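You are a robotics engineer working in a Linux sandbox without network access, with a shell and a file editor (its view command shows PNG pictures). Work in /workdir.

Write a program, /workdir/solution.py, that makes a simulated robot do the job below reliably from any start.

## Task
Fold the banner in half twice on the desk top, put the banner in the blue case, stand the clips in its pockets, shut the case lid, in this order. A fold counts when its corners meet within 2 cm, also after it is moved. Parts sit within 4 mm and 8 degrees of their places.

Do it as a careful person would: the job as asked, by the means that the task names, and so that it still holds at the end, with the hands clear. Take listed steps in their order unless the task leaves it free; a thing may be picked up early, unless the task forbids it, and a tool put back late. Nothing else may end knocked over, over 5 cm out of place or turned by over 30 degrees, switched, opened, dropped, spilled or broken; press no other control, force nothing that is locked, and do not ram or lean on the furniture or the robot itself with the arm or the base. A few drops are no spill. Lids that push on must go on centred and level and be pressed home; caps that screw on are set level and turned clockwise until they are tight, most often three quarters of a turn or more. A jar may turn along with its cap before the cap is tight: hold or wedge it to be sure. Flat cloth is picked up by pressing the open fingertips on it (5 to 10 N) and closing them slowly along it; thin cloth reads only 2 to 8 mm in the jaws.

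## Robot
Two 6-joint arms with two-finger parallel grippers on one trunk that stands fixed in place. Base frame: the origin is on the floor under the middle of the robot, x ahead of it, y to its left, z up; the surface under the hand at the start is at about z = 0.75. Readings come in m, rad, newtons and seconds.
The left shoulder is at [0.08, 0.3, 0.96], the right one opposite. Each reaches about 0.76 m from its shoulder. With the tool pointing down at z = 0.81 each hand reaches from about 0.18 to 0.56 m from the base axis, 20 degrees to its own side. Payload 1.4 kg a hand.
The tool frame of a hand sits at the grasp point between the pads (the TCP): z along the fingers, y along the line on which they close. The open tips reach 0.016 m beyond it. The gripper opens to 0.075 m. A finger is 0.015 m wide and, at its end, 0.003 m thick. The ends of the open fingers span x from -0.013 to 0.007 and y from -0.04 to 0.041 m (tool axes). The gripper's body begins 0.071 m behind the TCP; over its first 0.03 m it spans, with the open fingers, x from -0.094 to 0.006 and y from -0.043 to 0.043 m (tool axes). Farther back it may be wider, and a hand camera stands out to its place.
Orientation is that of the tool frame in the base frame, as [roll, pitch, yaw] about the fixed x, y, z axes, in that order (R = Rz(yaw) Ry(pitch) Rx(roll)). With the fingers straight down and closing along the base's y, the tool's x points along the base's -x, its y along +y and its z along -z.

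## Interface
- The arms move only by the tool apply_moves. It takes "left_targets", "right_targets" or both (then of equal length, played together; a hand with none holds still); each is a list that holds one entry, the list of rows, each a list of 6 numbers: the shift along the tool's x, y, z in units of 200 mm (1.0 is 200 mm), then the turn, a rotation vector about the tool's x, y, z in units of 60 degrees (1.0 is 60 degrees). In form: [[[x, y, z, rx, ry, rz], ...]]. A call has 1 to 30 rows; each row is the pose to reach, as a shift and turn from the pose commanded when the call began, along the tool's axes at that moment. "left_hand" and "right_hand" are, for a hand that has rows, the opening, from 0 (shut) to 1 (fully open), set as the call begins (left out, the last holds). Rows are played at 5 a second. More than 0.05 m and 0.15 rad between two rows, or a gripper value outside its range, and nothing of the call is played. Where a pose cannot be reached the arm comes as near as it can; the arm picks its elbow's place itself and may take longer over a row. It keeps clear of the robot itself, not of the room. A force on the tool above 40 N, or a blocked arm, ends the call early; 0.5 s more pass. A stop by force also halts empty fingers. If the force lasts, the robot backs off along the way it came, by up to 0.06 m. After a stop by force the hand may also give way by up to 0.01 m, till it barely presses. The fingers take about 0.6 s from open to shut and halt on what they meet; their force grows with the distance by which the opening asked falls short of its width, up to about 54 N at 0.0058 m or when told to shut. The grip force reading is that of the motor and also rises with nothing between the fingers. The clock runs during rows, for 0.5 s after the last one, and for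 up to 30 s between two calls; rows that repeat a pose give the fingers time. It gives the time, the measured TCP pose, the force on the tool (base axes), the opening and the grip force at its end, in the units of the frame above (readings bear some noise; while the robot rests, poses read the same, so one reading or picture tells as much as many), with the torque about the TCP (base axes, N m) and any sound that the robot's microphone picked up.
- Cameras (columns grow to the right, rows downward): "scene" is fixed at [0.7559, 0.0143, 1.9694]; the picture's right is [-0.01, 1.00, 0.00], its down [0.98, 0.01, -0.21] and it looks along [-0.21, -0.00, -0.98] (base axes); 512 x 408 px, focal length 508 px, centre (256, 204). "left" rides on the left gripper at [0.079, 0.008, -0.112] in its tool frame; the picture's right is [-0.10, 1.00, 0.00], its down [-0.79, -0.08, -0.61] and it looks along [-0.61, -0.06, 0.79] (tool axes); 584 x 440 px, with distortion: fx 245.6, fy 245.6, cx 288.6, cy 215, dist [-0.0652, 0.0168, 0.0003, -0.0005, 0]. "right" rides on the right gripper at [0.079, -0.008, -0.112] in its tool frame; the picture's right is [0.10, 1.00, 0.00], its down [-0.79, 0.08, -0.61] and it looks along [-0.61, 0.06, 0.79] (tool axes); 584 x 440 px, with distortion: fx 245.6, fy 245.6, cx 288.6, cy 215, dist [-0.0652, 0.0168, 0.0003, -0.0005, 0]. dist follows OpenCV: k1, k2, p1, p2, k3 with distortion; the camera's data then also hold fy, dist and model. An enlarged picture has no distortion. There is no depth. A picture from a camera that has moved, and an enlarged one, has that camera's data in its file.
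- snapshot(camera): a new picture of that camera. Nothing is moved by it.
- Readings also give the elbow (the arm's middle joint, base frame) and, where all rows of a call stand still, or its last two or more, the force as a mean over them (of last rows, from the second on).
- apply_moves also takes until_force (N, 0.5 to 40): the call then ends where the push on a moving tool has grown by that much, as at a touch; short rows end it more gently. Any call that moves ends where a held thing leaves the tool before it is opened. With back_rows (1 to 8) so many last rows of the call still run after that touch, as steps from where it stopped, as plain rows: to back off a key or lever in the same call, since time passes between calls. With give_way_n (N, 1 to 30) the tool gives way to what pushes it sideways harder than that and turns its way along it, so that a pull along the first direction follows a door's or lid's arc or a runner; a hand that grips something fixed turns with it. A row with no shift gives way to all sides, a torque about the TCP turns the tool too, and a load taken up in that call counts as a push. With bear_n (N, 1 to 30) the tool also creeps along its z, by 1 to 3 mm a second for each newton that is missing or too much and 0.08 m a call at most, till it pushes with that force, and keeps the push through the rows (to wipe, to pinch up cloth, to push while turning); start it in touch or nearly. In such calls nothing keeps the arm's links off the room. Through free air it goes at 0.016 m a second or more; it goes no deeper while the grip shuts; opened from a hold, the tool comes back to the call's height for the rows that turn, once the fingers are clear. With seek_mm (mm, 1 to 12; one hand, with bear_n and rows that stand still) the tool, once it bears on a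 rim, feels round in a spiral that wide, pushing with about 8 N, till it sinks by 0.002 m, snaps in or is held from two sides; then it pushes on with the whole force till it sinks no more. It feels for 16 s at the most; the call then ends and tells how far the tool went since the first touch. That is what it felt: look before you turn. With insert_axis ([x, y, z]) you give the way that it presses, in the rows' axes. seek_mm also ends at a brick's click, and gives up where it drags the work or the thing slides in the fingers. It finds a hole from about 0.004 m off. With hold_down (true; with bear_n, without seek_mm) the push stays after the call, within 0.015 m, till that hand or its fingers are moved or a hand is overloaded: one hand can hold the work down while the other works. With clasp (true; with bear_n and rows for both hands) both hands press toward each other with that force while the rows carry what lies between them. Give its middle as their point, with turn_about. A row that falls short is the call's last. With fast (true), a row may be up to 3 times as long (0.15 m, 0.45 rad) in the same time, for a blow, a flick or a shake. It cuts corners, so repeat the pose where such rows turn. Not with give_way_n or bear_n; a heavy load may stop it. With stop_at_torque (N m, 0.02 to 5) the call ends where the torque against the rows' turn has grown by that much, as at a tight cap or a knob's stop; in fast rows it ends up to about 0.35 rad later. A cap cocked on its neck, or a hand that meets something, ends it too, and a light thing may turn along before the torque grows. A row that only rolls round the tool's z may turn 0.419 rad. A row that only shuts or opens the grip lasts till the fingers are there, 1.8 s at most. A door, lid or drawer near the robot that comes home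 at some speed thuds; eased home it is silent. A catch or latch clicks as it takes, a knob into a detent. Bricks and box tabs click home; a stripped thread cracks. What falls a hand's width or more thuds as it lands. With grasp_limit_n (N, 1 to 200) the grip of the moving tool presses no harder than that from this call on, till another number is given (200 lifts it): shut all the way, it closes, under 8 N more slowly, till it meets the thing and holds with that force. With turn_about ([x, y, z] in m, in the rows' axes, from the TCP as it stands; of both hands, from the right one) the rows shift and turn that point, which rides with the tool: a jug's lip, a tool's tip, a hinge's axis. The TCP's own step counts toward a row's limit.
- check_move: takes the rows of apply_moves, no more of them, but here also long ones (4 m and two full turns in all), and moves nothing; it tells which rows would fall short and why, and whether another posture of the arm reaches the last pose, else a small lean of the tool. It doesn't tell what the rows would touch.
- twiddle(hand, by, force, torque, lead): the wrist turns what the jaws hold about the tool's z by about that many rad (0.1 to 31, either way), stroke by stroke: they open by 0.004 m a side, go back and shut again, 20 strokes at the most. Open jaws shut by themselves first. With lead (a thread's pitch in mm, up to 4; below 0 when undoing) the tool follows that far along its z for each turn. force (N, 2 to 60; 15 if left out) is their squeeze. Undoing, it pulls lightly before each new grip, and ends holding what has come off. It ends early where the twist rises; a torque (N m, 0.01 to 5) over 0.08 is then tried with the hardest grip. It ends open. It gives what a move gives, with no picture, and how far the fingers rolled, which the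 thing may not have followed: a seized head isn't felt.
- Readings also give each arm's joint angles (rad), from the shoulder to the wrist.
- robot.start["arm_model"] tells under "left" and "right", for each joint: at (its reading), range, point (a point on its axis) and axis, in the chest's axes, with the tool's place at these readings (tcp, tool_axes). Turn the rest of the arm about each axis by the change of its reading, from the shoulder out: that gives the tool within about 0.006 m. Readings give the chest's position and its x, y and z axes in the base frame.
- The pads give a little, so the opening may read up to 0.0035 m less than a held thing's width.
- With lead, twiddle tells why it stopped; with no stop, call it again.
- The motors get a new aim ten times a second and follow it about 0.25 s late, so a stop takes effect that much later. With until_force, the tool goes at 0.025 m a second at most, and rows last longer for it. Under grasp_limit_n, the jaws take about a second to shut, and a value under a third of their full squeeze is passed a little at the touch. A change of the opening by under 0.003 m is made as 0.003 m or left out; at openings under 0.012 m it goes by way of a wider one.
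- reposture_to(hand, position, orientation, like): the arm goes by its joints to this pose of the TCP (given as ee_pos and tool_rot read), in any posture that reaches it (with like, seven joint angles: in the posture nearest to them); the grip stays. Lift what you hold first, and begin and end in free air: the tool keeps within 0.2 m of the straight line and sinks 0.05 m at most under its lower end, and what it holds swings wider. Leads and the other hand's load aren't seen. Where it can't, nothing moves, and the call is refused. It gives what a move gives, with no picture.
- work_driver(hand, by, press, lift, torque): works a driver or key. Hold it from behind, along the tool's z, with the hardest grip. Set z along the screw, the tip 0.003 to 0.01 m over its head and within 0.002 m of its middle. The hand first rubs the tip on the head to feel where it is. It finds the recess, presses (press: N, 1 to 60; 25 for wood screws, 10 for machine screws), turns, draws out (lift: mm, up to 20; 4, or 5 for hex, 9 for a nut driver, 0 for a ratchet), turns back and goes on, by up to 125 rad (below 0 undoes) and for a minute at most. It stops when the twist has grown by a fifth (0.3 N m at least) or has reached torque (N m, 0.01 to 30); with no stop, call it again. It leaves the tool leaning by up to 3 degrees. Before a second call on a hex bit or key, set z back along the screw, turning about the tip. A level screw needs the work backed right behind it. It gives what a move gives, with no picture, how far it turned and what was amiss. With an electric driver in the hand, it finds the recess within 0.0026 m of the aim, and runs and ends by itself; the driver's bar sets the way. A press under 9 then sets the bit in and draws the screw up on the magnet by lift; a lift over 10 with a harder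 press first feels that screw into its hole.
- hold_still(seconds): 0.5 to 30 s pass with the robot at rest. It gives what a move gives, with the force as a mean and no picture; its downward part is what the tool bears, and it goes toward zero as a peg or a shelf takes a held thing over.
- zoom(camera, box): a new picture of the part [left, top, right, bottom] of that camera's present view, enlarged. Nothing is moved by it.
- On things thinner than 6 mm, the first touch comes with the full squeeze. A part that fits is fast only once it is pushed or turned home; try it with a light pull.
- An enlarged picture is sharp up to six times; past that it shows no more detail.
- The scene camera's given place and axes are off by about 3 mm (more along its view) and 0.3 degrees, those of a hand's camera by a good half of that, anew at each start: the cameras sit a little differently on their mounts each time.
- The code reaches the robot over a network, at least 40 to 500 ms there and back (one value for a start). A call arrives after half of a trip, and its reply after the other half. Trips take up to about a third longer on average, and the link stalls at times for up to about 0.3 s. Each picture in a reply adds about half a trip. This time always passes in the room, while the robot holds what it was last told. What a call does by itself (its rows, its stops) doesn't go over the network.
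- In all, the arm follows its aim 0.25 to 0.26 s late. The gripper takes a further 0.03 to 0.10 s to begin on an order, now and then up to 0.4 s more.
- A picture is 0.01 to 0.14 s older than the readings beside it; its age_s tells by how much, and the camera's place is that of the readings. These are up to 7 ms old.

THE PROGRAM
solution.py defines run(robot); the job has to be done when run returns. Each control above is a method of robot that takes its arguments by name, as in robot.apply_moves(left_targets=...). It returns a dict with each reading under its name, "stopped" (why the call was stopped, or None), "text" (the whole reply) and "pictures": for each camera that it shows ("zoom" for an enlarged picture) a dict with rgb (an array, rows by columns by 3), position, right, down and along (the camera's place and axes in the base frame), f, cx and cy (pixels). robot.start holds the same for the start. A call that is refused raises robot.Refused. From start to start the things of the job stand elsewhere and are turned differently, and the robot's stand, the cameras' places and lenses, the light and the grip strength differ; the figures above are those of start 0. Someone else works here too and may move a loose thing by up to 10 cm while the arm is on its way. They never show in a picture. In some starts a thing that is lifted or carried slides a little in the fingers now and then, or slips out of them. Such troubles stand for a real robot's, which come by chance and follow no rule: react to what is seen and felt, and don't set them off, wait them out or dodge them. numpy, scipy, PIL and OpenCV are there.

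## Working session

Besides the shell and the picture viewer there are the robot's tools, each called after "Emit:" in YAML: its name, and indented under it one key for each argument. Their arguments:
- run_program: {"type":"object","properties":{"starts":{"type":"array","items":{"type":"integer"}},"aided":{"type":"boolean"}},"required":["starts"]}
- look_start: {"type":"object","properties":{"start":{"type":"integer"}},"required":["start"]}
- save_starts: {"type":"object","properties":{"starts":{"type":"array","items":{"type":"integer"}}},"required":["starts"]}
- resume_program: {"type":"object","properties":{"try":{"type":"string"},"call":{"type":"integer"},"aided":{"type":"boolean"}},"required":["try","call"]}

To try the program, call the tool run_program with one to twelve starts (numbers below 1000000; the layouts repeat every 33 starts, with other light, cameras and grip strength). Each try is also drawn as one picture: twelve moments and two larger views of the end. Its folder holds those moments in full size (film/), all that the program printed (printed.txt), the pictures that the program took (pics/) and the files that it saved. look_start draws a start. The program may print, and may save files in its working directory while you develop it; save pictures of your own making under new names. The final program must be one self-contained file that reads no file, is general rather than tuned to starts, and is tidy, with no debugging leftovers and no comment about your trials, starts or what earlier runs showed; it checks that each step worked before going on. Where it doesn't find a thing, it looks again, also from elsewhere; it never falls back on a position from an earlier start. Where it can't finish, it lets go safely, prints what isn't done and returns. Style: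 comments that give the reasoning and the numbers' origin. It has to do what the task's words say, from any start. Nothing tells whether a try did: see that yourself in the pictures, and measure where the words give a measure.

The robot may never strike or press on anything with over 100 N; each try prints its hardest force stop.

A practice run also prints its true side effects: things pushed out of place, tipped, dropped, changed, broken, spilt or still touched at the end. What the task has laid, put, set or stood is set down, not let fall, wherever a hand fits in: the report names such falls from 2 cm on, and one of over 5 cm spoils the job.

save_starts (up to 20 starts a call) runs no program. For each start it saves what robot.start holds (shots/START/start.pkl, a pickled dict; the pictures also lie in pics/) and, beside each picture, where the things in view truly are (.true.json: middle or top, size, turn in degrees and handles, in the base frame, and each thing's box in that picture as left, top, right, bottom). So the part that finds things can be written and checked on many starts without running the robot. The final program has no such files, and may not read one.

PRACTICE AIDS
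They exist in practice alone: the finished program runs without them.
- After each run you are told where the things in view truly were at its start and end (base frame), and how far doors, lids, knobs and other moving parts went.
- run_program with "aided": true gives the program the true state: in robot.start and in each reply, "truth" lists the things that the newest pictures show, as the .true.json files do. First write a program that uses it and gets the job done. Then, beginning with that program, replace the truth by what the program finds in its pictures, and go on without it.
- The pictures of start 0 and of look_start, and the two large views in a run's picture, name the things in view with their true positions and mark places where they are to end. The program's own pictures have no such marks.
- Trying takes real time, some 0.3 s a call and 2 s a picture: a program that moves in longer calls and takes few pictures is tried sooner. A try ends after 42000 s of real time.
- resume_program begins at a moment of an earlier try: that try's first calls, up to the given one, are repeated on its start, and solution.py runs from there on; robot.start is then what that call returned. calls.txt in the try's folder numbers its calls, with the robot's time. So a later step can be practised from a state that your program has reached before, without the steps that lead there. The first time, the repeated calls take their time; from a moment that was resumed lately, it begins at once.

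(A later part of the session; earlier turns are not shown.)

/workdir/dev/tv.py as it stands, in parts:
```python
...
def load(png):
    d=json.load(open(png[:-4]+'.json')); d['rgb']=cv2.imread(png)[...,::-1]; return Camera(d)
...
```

```bash
cd /workdir; cat dev/dbg.py; cat dev/mock.py | head -150
```

```text
_job=run
import time as _time, pickle as _pickle
_T0=_time.time()
_A=[None]
def log(*x):
    t=_A[0].state['time'] if _A[0] else 0
    with open('log.txt','a') as f: print(f"[{t}|{_time.time()-_T0:.0f}]",*x,file=f)
def thing(r,name): return [t for t in r.get('truth',[]) if t['name']==name]
def show(a,tag,hands=HANDS):
    _A[0]=a
    for h in hands:
        p,R=a.pose(h)
        log(tag,h[0],p.round(3),'err',np.round((p-a.aim[h][0])*1000).astype(int),np.round(np.degrees(turn_between(a.aim[h][1],R))).astype(int),'F',a.state[h+'_force'],'gap',a.gap(h),(a.state['stopped'] or '')[:90])
def mm(v): return str(np.round(np.asarray(v)*1000).astype(int).tolist()).replace(' ','')
def corners(r):
    t=thing(r,'banner')
    return np.array(t[0]['own_corners']) if t else None
def ban(r,tag=''):
    t=thing(r,'banner')
    if t:
        C=np.array(t[0]['own_corners'])
        log('  ban',tag,mm(C-[0,0,.75]),t[0].get('lies_open'),mm(t[0]['top_z']-.75),mm([norm(C[i]-C[(i+1)%4]) for i in range(4)])); return C
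def hung(s,tag,hand='left'):
    s.eyes.robot.snapshot(camera='scene'); C=corners(s.eyes.robot.last)
    if C is not None and tag in('single','taut'): log('  ',tag,[mm(np.linalg.norm(C-fingertips(s.arms.pose(h)),axis=1)/10) for h in ([hand] if tag=='single' else HANDS)])
    elif C is not None: log('  ',tag,mm((C-s.arms.pose(hand)[0])/10),mm([norm(C[i]-C[(i+1)%4]) for i in range(4)]))
def proj0(c,p):
    d=np.array(p)-c['position']; z=d@c['along']
    return np.array([c['cx']+c['f']*(d@c['right'])/z,c['cy']+c['f']*(d@c['down'])/z])
def zoom_at(robot,c,p,half):
    u=proj0(c,p); r=half*c['f']/((np.array(p)-c['position'])@c['along'])
    box=[max(0,int(u[0]-r)),max(0,int(u[1]-r)),min(512,int(u[0]+r)),min(408,int(u[1]+r))]
    return robot.zoom(camera='scene',box=box)
def lean(hand,p,yaw=None,tmin=0.0,room=0.2):
    o=outward(hand,p)
    for t in np.arange(tmin,1.5,0.05):
        R=tool(o if yaw is None else yaw,t,o)
        if joint_room(hand,np.array(p),R)>room: return np.array(p),R
    log('unreachable',hand,p); return np.array(p),tool(o if yaw is None else yaw,0.6,o)
import re as _re
CAP=[400]
class TimeUp(BaseException): pass
class Spy:
    "keeps the truth of the last picture"
    def __init__(s,r): s.r=r; s.start=r.start; s.last=r.start; s.Refused=r.Refused; s.n=0; s.t=0; s.ex=''
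    def __getattr__(s,k):
        f=getattr(s.r,k)
        def g(*a,**kw):
            out=f(*a,**kw); s.n+=1
            s.t=out.get('time',getattr(s,'t',0))
            if out.get('pictures'): s.last=out
            for t in out.get('truth') or []:
                if t['name']=='blue case':
                    c=np.array([*t['centre'][:2],t['yaw']*.002]); o=vars(s).setdefault('c0',c)
                    if norm(c-o)>.004: s.c0=c; log('CASE MOVED',mm(c[:2]-o[:2]),round((c[2]-o[2])/.002))
            if out.get('stopped'): log('STOP',out['stopped'].split(';')[0].replace('stopped in ','').replace('the force on the tool passed its limit at','FORCE')[:70],*([] if 'left the tool' in out['stopped'] else [(out[h+'_ee_pos'],out[h+'_force'],np.round(out[h+'_joint angles'],2).tolist(),len(kw.get(h+'_targets',[[]])[0]),np.round(kw.get(h+'_targets',[[[0]]])[0][-1],2).tolist()) for h in HANDS if h+' hand' in out['stopped']]))
            if k not in('snapshot','zoom'):
                ex=[l for l in out.get('text','').splitlines() if l.strip() and not _re.match(r'(time|left_|right_|chest|stopped)',l) and 'stopped in row' not in l and 'joints allow' not in l and 'stops so far' not in l]
                if ex and ' '.join(ex)!=getattr(s,'ex',''): s.ex=' '.join(ex); log('TEXT',s.n,s.ex[:330])
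            if s.t>CAP[0]: raise TimeUp()
            return out
        return g
def run(robot):
    import traceback
    try: main(Spy(robot))
    except TimeUp: log('TIME UP')
    except Exception: log(traceback.format_exc()[-900:])
_N=[0]
def save_view(v,label=''):
    im=np.ascontiguousarray(v.camera.sample(v.camera.rgb,v.chart.points)[...,::-1])
    px=lambda p:tuple(int(round(x)) for x in ((p-v.chart.low)/v.chart.cell)[::-1])
    if v.found:
        for p in v.line[::3]: cv2.circle(im,px(p),0,(0,255,0),-1)
        for t in v.tips:
            col=(0,255,255)
            for e in t.edges: cv2.line(im,px(t.place),px(t.place+e*0.02),col,1)
            cv2.putText(im,f'{np.degrees(t.angle):.0f}',px(t.place-0.016*t.inward),0,0.6,col,2)
    cv2.putText(im,label+f' A={v.area:.3f}',(3,im.shape[0]-8),0,0.7,(255,255,255),2)
    _N[0]+=1; cv2.imwrite(f'view{_N[0]:02d}.jpg',im)
CK={}
def checkpoint(tag,a,e,extra=None):
    A={k:v for k,v in vars(a).items() if k!='robot'}; A['state']={k:v for k,v in a.state.items() if k not in('pictures','truth')}
    E={k:v for k,v in vars(e).items() if k not in('robot','arms','overview','case','first_case')}
    ov=dict(vars(e.overview)); ov['rgb']=e.overview.rgb.shape
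    _pickle.dump(dict(n=a.robot.n,A=A,E=E,ov=ov,case=vars(e.case),first=vars(e.first_case),extra=extra,t=a.robot.t),open(f'ck_{tag}.pkl','wb'))
    log('checkpoint',tag,a.robot.n)
def restore(robot):
    import base64
    cks=[_pickle.loads(base64.b64decode(v)) for v in CK.values()]
    c=min(cks,key=lambda c:abs(c['t']-robot.start['time'])); log('restored',c['n'],c['t'],robot.start['time'])
    def mk(cls,d): o=cls.__new__(cls); vars(o).update(d); return o
    a=mk(Arms,{'shift':{h:np.zeros(3) for h in HANDS},'clicks':0,'adrift':set(),**c['A']}); a.robot=robot; e=mk(Eyes,c['E']); e.robot,e.arms=robot,a
    e.overview=mk(Camera,c['ov']); e.overview.rgb=np.zeros(c['ov']['rgb'],np.uint8); e.case=mk(Case,c['case']); e.first_case=mk(Case,c['first'])
    robot.n=c['n']; _A[0]=a; robot.extra=c['extra']
    return a,e
def begin(robot):
    if CK and robot.start.get('time',1)>0: return restore(robot)
    a=Arms(robot); _A[0]=a; e=Eyes(robot,a)
    a.follow({k:[(a.aim[k][0]+[0,0,0.04],a.aim[k][1]),PARKED[k]] for k in HANDS},speed=0.4)
    Crew(a,e).locate_case(); calibrate(e); checkpoint('cal',a,e)
    return a,e
def start_no():
    import os,re
    return os.getcwd()
def which(robot):
    "layout number from the truth"
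    b=thing(robot.start,'banner')[0]['own_corners'][0]
    return min(LAYOUTS,key=lambda k:norm(np.array(LAYOUTS[k])-b))
def tclips(robot): log('  true',[(t['centre'],t['yaw'],t['tilt']) for t in robot.last.get('truth',[]) if 'clip' in t['name'] or t['name']=='blue case'])
LAYOUTS={0: [0.41, 0.13, 0.774], 1: [0.371, 0.095, 0.752], 2: [0.264, 0.204, 0.766], 3: [0.355, 0.111, 0.76], 4: [0.384, 0.037, 0.776], 5: [0.43, -0.028, 0.779], 6: [0.461, 0.215, 0.751], 7: [0.455, 0.172, 0.764], 8: [0.339, 0.218, 0.768], 9: [0.455, 0.103, 0.768], 10: [0.451, 0.269, 0.766], 11: [0.374, 0.198, 0.764], 12: [0.416, 0.285, 0.763], 13: [0.463, 0.358, 0.768], 14: [0.434, 0.213, 0.751], 15: [0.409, 0.361, 0.765], 16: [0.43, -0.039, 0.76], 17: [0.359, 0.042, 0.765], 18: [0.434, 0.183, 0.754], 19: [0.412, 0.157, 0.77], 20: [0.351, 0.272, 0.754], 21: [0.394, 0.184, 0.766], 22: [0.449, 0.252, 0.764], 23: [0.359, 0.181, 0.765], 24: [0.354, 0.311, 0.776], 25: [0.341, 0.253, 0.765], 26: [0.44, 0.336, 0.768], 27: [0.438, 0.376, 0.759], 28: [0.355, 0.179, 0.762], 29: [0.404, -0.034, 0.76], 30: [0.4, 0.203, 0.773], 31: [0.424, 0.162, 0.751], 32: [0.388, 0.235, 0.758]}
def dbg_view(v,s): save_view(v); ban(s.eyes.robot.last)
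def dbg_hung(s,*a): hung(s,*a)
_V={}
def dbg_near(v,hand): _V[hand]=v
def dbg_corner(ex,c,hand):
    v=_V[hand]
    log('  corner',hand[0],'exp',mm(ex.place),'got',c and (mm(c.place-ex.place),mm(c.missing)))
    im=np.ascontiguousarray(v.camera.sample(v.camera.rgb,v.chart.points)[...,::-1])
    px=lambda p:tuple(int(round(x)) for x in ((p-v.chart.low)/v.chart.cell)[::-1])
    if v.found:
        for p in v.line[v.seen][::3]: cv2.circle(im,px(p),0,(0,255,0),-1)
    cv2.circle(im,px(ex.place),2,(255,255,0),-1)
    if c: cv2.circle(im,px(c.place),2,(0,0,255),-1)
    _N[0]+=1; cv2.imwrite(f'corner{_N[0]:02d}.jpg',im)
def dbg_pinch(s,ps,tag):
    a=s.arms
    for p in ps:
        q,R=a.pose(p.hand); t=fingertips((q,R))-fingertips(p.pose(0))
        p.note=(getattr(p,'note','') if tag!='press' else '')+f" {tag} {1000*t[:2]@p.closing:.0f},{1000*t[:2]@across(p.closing):.0f},{1000*t[2]:.0f}"
        if tag=='up': log('pinch',p.hand[0],mm(p.tip.place),f'ang {np.degrees(p.tip.angle):.0f} yaw {np.degrees(p.yaw):.0f} tilt {p.tilt:.1f} askew {np.degrees(np.arccos(min(1,p.closing@p.tip.inward))):.0f}',p.note,'gap',a.gap(p.hand))
        if tag=='up': s.eyes.robot.snapshot(camera=p.hand)
def inlane(C,lane): return mm([[*lane.local(c[:2]-lane.origin),c[2]-.75] for c in C])
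def dbg_release(s,tag,lane,places):
    a=s.arms
    if tag in('down','open','pinched'):
        for h in HANDS:
            if stride(a.aim[h],PARKED[h])>.01: s.eyes.robot.snapshot(camera=h)
    C=corners(s.eyes.robot.last)
    if tag=='down': log('  tips',[(inlane([fingertips(a.pose(h))],lane),places and mm(lane.local(fingertips(a.pose(h))[:2]-places[h])),round(np.degrees(yaw_of(a.pose(h)[1])-lane.slant)),round(float(np.arccos(-a.pose(h)[1][2,2])),2)) for h in HANDS])
    if C is not None: log('  ',tag,inlane(C,lane))
def truth_now(s):
    s.eyes.robot.snapshot(camera='scene'); return corners(s.eyes.robot.last)
def dbg_halves(s,tag,lane):
    C=truth_now(s)
    if C is None: return
    m=(fingertips(s.arms.pose('left'))+fingertips(s.arms.pose('right')))/2
    log('  ',tag,mm([[*lane.local((c-m)[:2]),(c-m)[2]] for c in C]),'span',mm(s.span()))
def dbg_single(s,hand,lane):
    C=truth_now(s); s.eyes.robot.snapshot(camera=hand)
    if C is None: return
    m=fingertips(s.arms.pose(hand)); log('   hung1',mm([[*lane.local((c-m)[:2]),(c-m)[2]] for c in C]),'gap',s.arms.gap(hand))
def dbg_fold(s,n,lane):
    C=corners(s.eyes.robot.last)
    if C is None: return True
    if n==1:
        i=np.argsort(C[:,:2]@lane.left); e=[]
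        for k in (i[2:],i[:2]):
            k=k[np.argsort(C[k,2])]; e.append(C[k[1]]-C[k[0]])
        worst=max(map(norm,e)); log('FOLD1 true',mm(worst),'top-bottom l,r',[mm([*lane.local(x[:2]),x[2]]) for x in e],inlane(C,lane))
    else:
        worst=max(norm(p-q) for p in C for q in C); log('FOLD%d true'%n,mm(worst),inlane(C,lane))
    checkpoint(f'fold{n}',s.arms,s.eyes,(lane.origin,lane.slant))
    s.worst=worst
    if n<3:
        save_view(lane.view,f"{s.arms.state['time']:.0f} F{n} {1000*worst:.0f}")
        for k in ([0,1] if n==1 else [int(lane.near[1].place[0]<lane.near[0].place[0])]): shot2(s.eyes,lane.near[k],f'{s.arms.state["time"]:.0f} F{n} {1000*worst:.0f}')
    return worst<(.06 if n==1 else .09)
def dbg_pocket(s,pocket):
    T=s.eyes.robot.last.get('truth',[]); c=[t for t in T if t['name']=='blue case']
    cl=[t for t in T if 'clip' in t['name']]
    if cl:
        q=s.arms.pose('right')[0]; t=min(cl,key=lambda t:norm(np.array(t['centre'])-q))
        o=np.array(c[0]['centre'][:2]) if c else s.case.place
        log('    true',mm(np.array(t['centre'])-[o[0]+POCKET_X,o[1]+pocket,.769]),t['yaw'],t['tilt'],c and (c[0]['centre'][:2],c[0]['yaw']),'F',s.arms.state['right_force'])
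def dbg_steps(s,pocket,steps):
    if not getattr(s,'stepwise',False): yield steps; return
    for part in (steps[:2],steps[2:3],steps[3:4],steps[4:]):
        yield part
        if part[-1] is not steps[-1]: s.eyes.robot.snapshot(camera='right'); dbg_pocket(s,pocket)
def dbg_lid(s,tag,shift):
    s.eyes.robot.snapshot(camera='right'); a=s.arms
    log('lid',tag,'shift',mm(shift),'err',mm(a.pose('right')[0]-a.aim['right'][0]),'gap',a.gap('right'),a.state['right_force'],[(t['name'],t.get('now'),t.get('centre')) for t in s.eyes.robot.last.get('truth',[]) if t['name'] in('case lid','blue case')])
def dbg_seated(s,pocket):
    cam=s.eyes.from_hand('right'); case=s.eyes.case_from('right',cam); dbg_pocket(s,pocket)
    if case: seated_in(cam,*case,pocket)
_K=[0]
def shot(e,hand,p,r,tag):
    "zoomed picture round p with the true corners drawn in"
    robot=e.robot
    if hand=='scene':
        cam=e.scene(box_corners(np.array(p)-[r,r,0],np.array(p)+[r,r,0.01]))
    else:
        a=e.arms; c0=e.from_hand(hand); u=np.clip(c0.pixels(np.array(p)),r,[584-r,440-r])
        cam=Camera(robot.zoom(camera=hand,box=[int(u[0]-r),int(u[1]-r),int(u[0]+r),int(u[1]+r)])['pictures']['zoom'])
        (ra,rx),(pt,ax)=a.reading(hand),a.pose(hand)
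        cam=cam.moved(np.append(pt-ra,turn_between(rx,ax)),ra); cam=cam.moved((e.mount_error[hand].reshape(2,3)@ax.T).ravel(),pt)
    im=np.clip(cam.rgb[...,::-1]*1.4,0,255).astype(np.uint8).copy(); C=ban(robot.last,tag)
    for c in ([] if C is None else C):
        u,v=(tuple(int(x) for x in np.clip(cam.pixels(q),-999,1999)) for q in (c,at(c,0))); cv2.circle(im,u,3,(0,0,255),-1); cv2.line(im,u,v,(0,255,0),1)
    cv2.putText(im,tag,(3,22),0,.7,(0,255,255),2); _K[0]+=1; cv2.imwrite(f'shot{_K[0]:02d}.jpg',im); return C
def shot2(e,t,tag):
    global log
    keep,log=log,lambda *x:None
    try: shot(e,'scene',at(t.place+0.025*t.inward,0),0.06,tag)
    finally: log=keep
def dbg_view(v,s): save_view(v,f"{s.arms.state['time']:.0f}")
def dbg_sheet(s,sheet):
    C=corners(s.eyes.robot.last)
    if C is None or sheet.view.area<.06: return
    i=np.argsort(C[:,:2]@sheet.ahead); out=[]
    for k in (i[:2],i[2:]):
        for j in k[np.argsort(-C[k,:2]@sheet.left)]: out.append(f'{j}:'+mm([*sheet.local(C[j,:2]-sheet.origin),C[j,2]-.75]))
    log('  TRUE',' '.join(out))
def dbg_enough(s,sheet,turns): return turns>=getattr(s,'enough',9) and s.is_open(sheet)
def dbg_keel(s,tag,strip):
    o=strip.point(0.1); cam=s.eyes.scene(box_corners(at(o,0)-[.17,.25,0],at(o,0)+[.17,.25,.01])); C=corners(s.eyes.robot.last)
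    _K[0]+=1; im=np.clip(cam.rgb[...,::-1]*1.3,0,255).astype(np.uint8).copy(); cv2.putText(im,tag,(3,22),0,.7,(0,255,255),2); cv2.imwrite(f'shot{_K[0]:02d}.jpg',im)
    if C is not None: log('  keel',tag,inlane(C,strip),[s.arms.gap(h) for h in HANDS])
def dbg_hover(s,hand):
    s.eyes.robot.snapshot(camera=hand)

def dbg_fold(s,n,lane,*size):
    if not lane: log('FOLD%d not laid'%n); return
    C=corners(s.eyes.robot.last); worst=-.001; neat=size and lane.is_neat(*size)
    if C is not None and n==1:
        i=np.argsort(C[:,:2]@lane.left); e=[]
        for k in (i[2:],i[:2]):
            k=k[np.argsort(C[k,2])]; e.append(C[k[1]]-C[k[0]])
        worst=max(map(norm,e)); log('FOLD1 true',mm(worst),neat,'top-bottom l,r',[mm([*lane.local(x[:2]),x[2]]) for x in e],inlane(C,lane))
    elif C is not None:
        worst=max(norm(p-q) for p in C for q in C); log('FOLD%d true'%n,mm(worst),neat,inlane(C,lane))
    checkpoint(f'fold{n}_{s.arms.robot.n}',s.arms,s.eyes,(lane.origin,lane.slant))
    if n<3: save_view(lane.view,f"{s.arms.state['time']:.0f} F{n} {1000*worst:.0f}")

def dbg_print(p): return [round(float(p.view.printed(p,(a,a+.04),(-.06,.06))),2) for a in (0,.04,.08,.12,.16)]
_ai=Arms.__init__
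def _ai2(s,r): _A[0]=None; _ai(s,r); _A[0]=s
Arms.__init__=_ai2
_f1=Folder.fold_once
def _f2(s,k): checkpoint(f'flat_{s.arms.robot.n}',s.arms,s.eyes); return _f1(s,k)
Folder.fold_once=_f2
_sc=ClipHands.stand_clips
def _sc2(s): checkpoint('stowed',s.arms,s.eyes); _sc(s); checkpoint('clips',s.arms,s.eyes)
ClipHands.stand_clips=_sc2


def dbg_slide(s,ps):
    for p in ps:
        if p.scoop and len(ps)==1 and p.tip.angle>3:
            t=fingertips(s.arms.pose(p.hand))-fingertips(p.pose(0)); p.note+=f" {1000*(t[:2]@p.closing+s.arms.gap(p.hand)/2-p.opening/2):.0f}"
def dbg_spread(s,tag,lane):
    C=corners(s.eyes.robot.last)
    if C is not None: log('  ',tag,mm(max(norm(p-q) for p in C for q in C)),inlane(C,lane))

_tr=Folder.take_ridge
def _tr2(s,k):
    r=_tr(s,k); dbg_keel(s,k.hand,k.ridge); return r
Folder.take_ridge=_tr2

def dbg_stowed(s):
    c=s.case; shot(s.eyes,'scene',c.point([-.03,.085,.006]),.05,'stowed')

def dbg_light(s,hands):
    a=s.arms
    if not all(s.holds(h,PINCHED) for h in hands): return ''
    a.grip(dict.fromkeys(hands,0.0),grasp_limit_n=4,wait=2,despite=(LOST,)); g=[a.gap(h) for h in hands]
    a.grip(dict.fromkeys(hands,0.0),grasp_limit_n=30,despite=(LOST,)); return f'light {g} again {[a.gap(h) for h in hands]}'
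LIGHT=[False]
def dbg_nip(s,ps,tag):
    a=s.arms
    for p in ps:
        t=a.pose(p.hand)[0]-a.aim[p.hand][0]
        p.note=getattr(p,'note','')+f" {tag} {1000*t[:2]@p.closing:.0f},{1000*t[:2]@across(p.closing):.0f},{1000*t[2]:.0f}"
        if tag=='risen' and (LIGHT[0] or len(ps)==1): s.eyes.robot.snapshot(camera=p.hand)
        if tag!='risen':
            log('pleat',p.hand[0],mm(p.tip.place),f'yaw {np.degrees(p.yaw):.0f} tilt {p.tilt:.1f}',p.note,'gap',a.gap(p.hand)); p.note=''
            if LIGHT[0] or len(ps)==1: s.eyes.robot.snapshot(camera=p.hand)
    if tag=='nipped' and LIGHT[0]: log('  ',dbg_light(s,[p.hand for p in ps]))
def _lit(f):
    def g(s,*k):
        LIGHT[0]=True
        try: return f(s,*k)
        finally: LIGHT[0]=False
    return g
Folder.fold_once=_lit(Folder.fold_once); Spreader.unfold=_lit(Spreader.unfold)


def dbg_close(s,hand,tag):
    im=s.eyes.robot.zoom(camera=hand,box=[199,105,379,249])['pictures']['zoom']['rgb']
    im=np.clip(im[::-1,::-1,::-1]*1.35,0,255).astype(np.uint8); cv2.imwrite(f"close_{s.arms.state['time']:06.1f}_{hand[0]}_{tag}.jpg",im)
def dbg_ridge(s,edge,strip,widths):
    if not strip: log('RIDGE',edge,'not held'); return
    C=corners(s.eyes.robot.last); log('  keel rid'+str(edge),C is not None and inlane(C,strip),[0,0],'seen',mm(widths-strip.widths()))
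    save_view(strip.view,f"{s.arms.state['time']:.0f} ridge{edge}")
def dbg_hover(s,hand): dbg_close(s,hand,'h')
CLOSE=[False]
_dp=dbg_pinch
def dbg_pinch(s,ps,tag):
    _dp(s,ps,tag)
    if CLOSE[0]: dbg_close(s,'left',tag)
def dbg_nip(s,ps,tag):
    a=s.arms
    for p in ps:
        t=a.pose(p.hand)[0]-a.aim[p.hand][0]
        p.note=getattr(p,'note','')+f" {tag} {1000*t[:2]@p.closing:.0f},{1000*t[:2]@across(p.closing):.0f},{1000*t[2]:.0f}"
        if tag!='risen':
            log('pleat',p.hand[0],mm(p.tip.place),f'yaw {np.degrees(p.yaw):.0f} tilt {p.tilt:.1f}',mm([p.opening,p.stroke]),p.note,'gap',a.gap(p.hand),dbg_light(s,[p.hand]) if CLOSE[0] else ''); p.note=''
        if LIGHT[0] and tag=='risen' or CLOSE[0]: dbg_close(s,p.hand,tag)
_pl=ClothHands.pleat
def _pl2(s,ps):
    CLOSE[0]=len(ps)==1 and ps[0].tip.inward[0]>0
    try: return _pl(s,ps)
    finally: CLOSE[0]=False
ClothHands.pleat=_pl2
_hv=ClothHands.hover
def _hv2(s,ps):
    r=_hv(s,ps)
    if CLOSE[0]: dbg_close(s,'left','hover')
    return r
ClothHands.hover=_hv2
"""kinematic mock: python3 dev/mock.py START  (runs solution.py)"""
import sys,os,pickle,json,time
os.environ["OMP_NUM_THREADS"]=os.environ["OPENBLAS_NUM_THREADS"]="1"
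os.makedirs('/tmp/mock',exist_ok=True)
exec(open('/workdir/solution.py').read())
np.set_printoptions(precision=3,suppress=True,linewidth=200)
class Mock:
    class Refused(Exception): pass
    def __init__(s,n,clipsonly=False):
        s.start=pickle.load(open(f'/workdir/shots/{n}/start.pkl','rb'))
        T=json.load(open(f'/workdir/shots/{n}/pics/000_scene.true.json'))['things']; s.start['truth']=T
        l=[x for x in T if x['name']=='case lid'][0]; s.case=Case(l['pivot'][0]-.131,l['pivot'][1],0)
        s.clips=[[np.array([*x['centre'][:2],.75]),yawed(np.radians(x['yaw']))] for x in T if 'clip' in x['name']]
        s.cmd={h:(np.array(s.start[h+'_ee_pos']),Rotation.from_euler('xyz',s.start[h+'_tool_rot']).as_matrix()) for h in HANDS}
        s.q={h:joints_for(h,*s.cmd[h])[0] for h in HANDS}; s.gap={h:.075 for h in HANDS}; s.held={}; s.t=0
        s.cam={}
        for h in HANDS:
            p=s.start['pictures'][h]; o,R=s.cmd[h]; s.cam[h]=(R.T@(np.array(p['position'])-o),[R.T@np.array(p[k]) for k in('right','down','along')])
        s.o=s.case.place+[-.175,0]; s.stage=0; s.minclear=1
        s.polys=[[(.12,.47),(.18,.48),(.25,.53),(.33,.5),(.33,.38),(.2,.4),(.17,.45)],[(.12,.24),(.17,.3),(.15,.5),(.07,.5),(.06,.32)],
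                 [(.26,.2),(.26,.68),(.03,.53),(.08,.44),(.03,.36)],[(.04,.19),(.3,.22),(.3,.56),(.04,.59)],[(.04,.19),(.34,.19),(.34,.59),(.04,.59)],[(.04,.19),(.19,.19),(.19,.59),(.04,.59)],[(.04,.19),(.19,.19),(.19,.39),(.04,.39)],[(.13,-.1),(.28,-.1),(.28,.1),(.13,.1)]]
    def lp(s,P): return np.array([s.lane.point(*p) for p in P])
    def stripes(s):
        return []
    def poly(s):
        if s.stage==0: return np.array(s.polys[0])+s.o
        if s.stage==1: return pose_for(s.holder,s.q[s.holder])[0][:2]+SIDE[s.holder]*np.array([(0,-.36),(.06,-.26),(.04,-.12),(-.04,-.12),(-.06,-.26)])
        if s.stage==2: return s.lp([(.24,-.25),(.24,.25),(0,.085),(.06,0),(0,-.085)])
        if s.stage==3: return s.lp([(0,-.209),(.255,-.209),(.255,.209),(0,.209)])
        if s.stage==4: w=[.21,.2,.192,.192][min(s.gath,3)]; return s.lp([(0,-w),(.147,-w),(.147,w),(0,w)])
        if s.stage==5: return s.lp([(0,-.074),(.205,-.074),(.205,.074),(0,.074)])
        return np.array([(.131,-.1),(.281,-.1),(.281,.1),(.131,.1)])+s.o
    def state(s):
        r=dict(time=round(s.t,1),stopped=None,text='',pictures={})
        for h in HANDS:
            p,R=pose_for(h,s.q[h]); r.update({h+'_ee_pos':p.tolist(),h+'_tool_rot':Rotation.from_matrix(R).as_euler('xyz').tolist(),h+'_finger_gap':s.gap[h],h+'_force':[0,0,0],h+'_joint angles':[0]*7,h+'_elbow':arm_spheres(h,(p,R))[0][0].tolist()})
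        return r
    def reposture_to(s,hand,position,orientation,like=None):
        s.cmd[hand]=(np.array(position),Rotation.from_euler('xyz',orientation).as_matrix()); s.q[hand]=joints_for(hand,*s.cmd[hand])[0]; s.t+=1; return s.state()
    def hold_still(s,seconds): s.t+=seconds; return s.state()
    def apply_moves(s,**k):
        n=0; track={}
        for h in HANDS:
            p,R=pose_for(h,s.q[h])
            if h+'_hand' in k and k[h+'_hand']*.075>0.001 and h not in s.held: s.gap[h]=k[h+'_hand']*.075
            if h+'_hand' in k:
                assert h+'_targets' in k
                g=k[h+'_hand']*.075
                if g==0 and s.gap[h]>0.001 and h not in s.held:
                    near=[c for c in s.clips if norm(c[0]+[0,0,.025]-p)<.03]
                    if near: c=near[0]; s.held[h]=(c,R.T@(c[0]-p),R.T@c[1]); s.gap[h]=.024
                    elif p[2]<.79: s.held[h]='cloth'; s.gap[h]=.003; s.gath+=s.stage==4; s.stage+= s.stage in(0,5)
                    elif norm(p-s.case.on_lid(.27))<.02: s.held[h]='lid'; s.gap[h]=.06
                    else: s.gap[h]=0
                elif g>0:
                    s.held.pop(h,None)
                    s.gap[h]=g
            if h+'_targets' in k:
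                rows=np.array(k[h+'_targets'][0]); assert 1<=len(rows)<=30 and n in(0,len(rows)); n=len(rows); o,A=s.cmd[h]; last=(o,A)
                for r in rows:
                    pose=(o+A@r[:3]*.2,A@turn(r[3:]*np.pi/3))
                    if stride(last,pose)>(.15 if k.get('fast') else .05): raise s.Refused('row too long')
                    last=pose; q=joints_for(h,*pose)[0]; s.q[h]=np.clip(s.q[h],q-JOINT_DRAG/.8,q+JOINT_DRAG/.8); now=pose_for(h,s.q[h])
                    if s.held.get(h)=='lid': v=s.case.local(now[0])-HINGE; s.case.lid=np.arctan2(v[2],-v[0]); s.case.lid*=s.case.lid>.15
                    c=s.case.clearance(h,now,False)
                    if c<0.01 and s.held.get(h)!='lid' and s.case.lid>1: log('MOCK near lid',h,round(c,3),now[0].round(3))
                    low=arm_spheres(h,now); z=(low[0][:,2]-low[1])[[5,6,7,8,9,14,15]].min()
                    if z<.75: log('MOCK low',h,round(z,3))
                    bb=np.linalg.norm(np.maximum(np.abs(low[0]-[0,0,.45])-[.163,.44,.4],0),axis=1)-low[1]
                    if bb.min()<0.005: log('MOCK beam',h,round(bb.min(),3),bb.argmin())
                    track.setdefault(h,[]).append(now)
                s.cmd[h]=last
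                if isinstance(s.held.get(h),tuple): c,dp,dR=s.held[h]; p,R=pose_for(h,s.q[h]); c[0],c[1]=p+R@dp,R@dR; c[0][2]=max(c[0][2],.754 if norm(p[:2]-s.case.place)<.16 else .75)
        D=[between_arms({h:track[h][i] if h in track else pose_for(h,s.q[h]) for h in HANDS}) for i in range(n)]
        if min(D)<0.005: log('MOCK arms near',round(min(D),3),np.argmin(D),n)
        s.t+=.2*n+.7; return s.state()
    def render(s,pic,shape):
        pic=dict(pic,rgb=np.zeros(shape+(3,),np.uint8)); c=Camera(pic)
        px=np.stack(np.meshgrid(np.arange(shape[1]),np.arange(shape[0])),-1).reshape(-1,2); rays=c.rays(px)
        rgb=np.tile([150.,135,110],(len(px),1)); depth=np.full(len(px),np.inf)
        cs=s.case.solid()
        if s.stage>=6: k=np.flatnonzero((cs.paints==1)&(abs(cs.halves[:,1]-POCKET_HALF[1])<1e-4)); cs.middles[k,2]-=.0075
        parts=[(cs,[(150,150,160),(50,95,190)])]+[(CLIP.placed(*k),[0,(210,110,45)]) for k in s.clips]
        parts.append((Solid.of([([-.28,-.025,-.002],[-.258,.025,.002],1)],.01).placed(s.case.point(HINGE),turn([0,s.case.lid,0])),[0,(210,110,45)]))
        for so,col in parts:
            P=c.pixels(so.edges()[0]); m=((px>P.min(0)-9)&(px<P.max(0)+9)).all(1); i=np.flatnonzero(m)
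            if len(i)==0: continue
            pa,d=so.trace(c.position,rays[i]); hit=d<depth[i]
            for v in (0,1): rgb[i[hit&(pa==v)]]=col[v]
            depth[i[hit]]=d[hit]
        m=np.zeros(shape,np.uint8); P=s.poly(); P=np.vstack([np.linspace(a,b,9) for a,b in zip(P,np.roll(P,-1,0))]); cv2.fillPoly(m,[(c.pixels([at(p,.003) for p in P])*8).round().astype(np.int32)],1,shift=3)
        rgb[(m.ravel()>0)&((depth==np.inf)|(s.stage>=6))]=(85,50,140)
        for P in s.stripes():
            m=np.zeros(shape,np.uint8); P=s.lp(P); P=np.vstack([np.linspace(a,b,9) for a,b in zip(P,np.roll(P,-1,0))]); cv2.fillPoly(m,[(c.pixels([at(p,.003) for p in P])*8).round().astype(np.int32)],1,shift=3)
            rgb[(m.ravel()>0)&(depth==np.inf)]=(170,160,190)
        pic['rgb']=cv2.GaussianBlur(rgb.reshape(shape+(3,)),(0,0),.7).astype(np.uint8); return pic
    def reply(s,k,pic):
        s.t+=.2; P=s.poly()
        return dict(time=round(s.t,1),pictures={k:pic},stopped=None,text='',truth=[dict(name='banner',own_corners=[at(p,0.004).round(3).tolist() for p in (P[[0,0,3,3]] if s.stage==4 else P[[0]*4] if s.stage>=5 else P[[0,2,7,9]] if len(P)==10 else P[:4])],lies_open=0,top_z=0)]+[dict(name='clip',centre=c[0].round(4).tolist(),yaw=round(np.degrees(bearing(c[1][:,0]))),tilt=0) for c in s.clips])
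    def snapshot(s,camera):
        pic=dict(s.start['pictures'][camera])
        if camera!='scene':
            p,R=pose_for(camera,s.q[camera]); o,ax=s.cam[camera]; pic.update(position=p+R@o,right=R@ax[0],down=R@ax[1],along=R@ax[2])
        return s.reply(camera,s.render(pic,pic['rgb'].shape[:2]))
    def zoom(s,camera,box):
        if camera!='scene': return s.reply('zoom',dict(rgb=np.zeros((40,50,3),np.uint8)))
        p=dict(s.start['pictures']['scene']); k=min(512/(box[2]-box[0]),408/(box[3]-box[1]))
        p['f']*=k; p['cx']=(p['cx']-box[0])*k; p['cy']=(p['cy']-box[1])*k
        if 'fy' in p: p['fy']*=k
        return s.reply('zoom',s.render(p,(int(k*(box[3]-box[1])),int(k*(box[2]-box[0])))))
_sp=ClothHands.span; ClothHands.span=lambda s:min(_sp(s),(0.39 if M.tails<2 else 0.475) if M.stage<2 else 0.38)
_ly=Spreader.lay; _tt=Spreader.take_tail; _bl=Folder.best_lane; _rl=Folder.release
def ly(s,grasp,k):
    r=_ly(s,grasp,k)
    if r: M.lane=r; M.stage=min(M.stage+1,3); log('MOCK stage',M.stage,'lane',mm(M.lane.origin-M.o),round(M.lane.slant,2))
    return r
def tt(s,h): M.holder=h; M.tails+=1; return _tt(s,h)
def bl(s,*k): r=_bl(s,*k); M.next=r[0] or M.next; return r
def rl(s,ways,opening=0.06):
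    _rl(s,ways,opening)
    if opening==0.04 and M.folding and (len(ways)==2 or M.stage==4 and 'right' in M.held): M.lane=M.next; M.stage+=1
Spreader.lay=ly; Spreader.take_tail=tt; Folder.best_lane=bl; Folder.release=rl; _fo=Folder.fold_once; Folder.fold_once=lambda s,k:setattr(M,'folding',1) or _fo(s,k); Mock.gath=Mock.tails=Mock.passes=Mock.folding=0; Mock.holder='left'
_fl=Folder.flatten; _tk=Folder.take_ridge; Mock.fails=int(os.environ.get('FAILS',0))
def fl(s): M.gath=0; return _fl(s)
def tk(s,k):
    r=_tk(s,k); M.fails-=1; return r and M.fails<0
Folder.flatten=fl; Folder.take_ridge=tk
n=int(sys.argv[1]); os.makedirs(f'/tmp/mock/{n}',exist_ok=True); os.chdir(f'/tmp/mock/{n}'); os.system('rm -f log.txt view*')
M=Mock(n); M.lane=Lane(M.o+[.04,.44],0.0); M.stage=int(sys.argv[2]) if len(sys.argv)>2 else 0
cv2.setNumThreads(1)
if os.environ.get('CLOTH'): M.clips=[]; ClipHands.stand_clips=ClipHands.clear_lane=LidHand.shut_lid=lambda s:None
run(M); sys.stdout.write(open('log.txt').read() if os.path.exists('log.txt') else '')
```

```bash
cd /workdir; python3 - <<'E'
import cv2,json,numpy as np
ims=[]
for n in (10,27,25,6):
    im=cv2.imread(f'shots/{n}/pics/000_scene.png'); T=json.load(open(f'shots/{n}/pics/000_scene.true.json'))['things']
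    b=[t for t in T if t['name']=='banner'][0]['box']; cx,cy=(b[0]+b[2])//2+10,(b[1]+b[3])//2
    ims.append(cv2.resize(im[max(0,int(cy)-70):int(cy)+70,int(cx)-80:int(cx)+80],(480,420),interpolation=cv2.INTER_CUBIC))
    if n==10: print([(t['name'],t['centre'],t.get('yaw'),t.get('tilt')) for t in T if 'clip' in t['name']])
cv2.imwrite('v/a.png',np.vstack([np.hstack(ims[:2]),np.hstack(ims[2:])]))
E
```

```text
[('orange banner clip', [0.564, 0.467, 0.765], -133.0, 0), ('orange banner clip', [0.546, 0.291, 0.765], -87.0, 0), ('orange banner clip', [0.536, 0.391, 0.765], 101.0, 0), ('orange banner clip', [0.431, 0.424, 0.765], -120.0, 0)]
```

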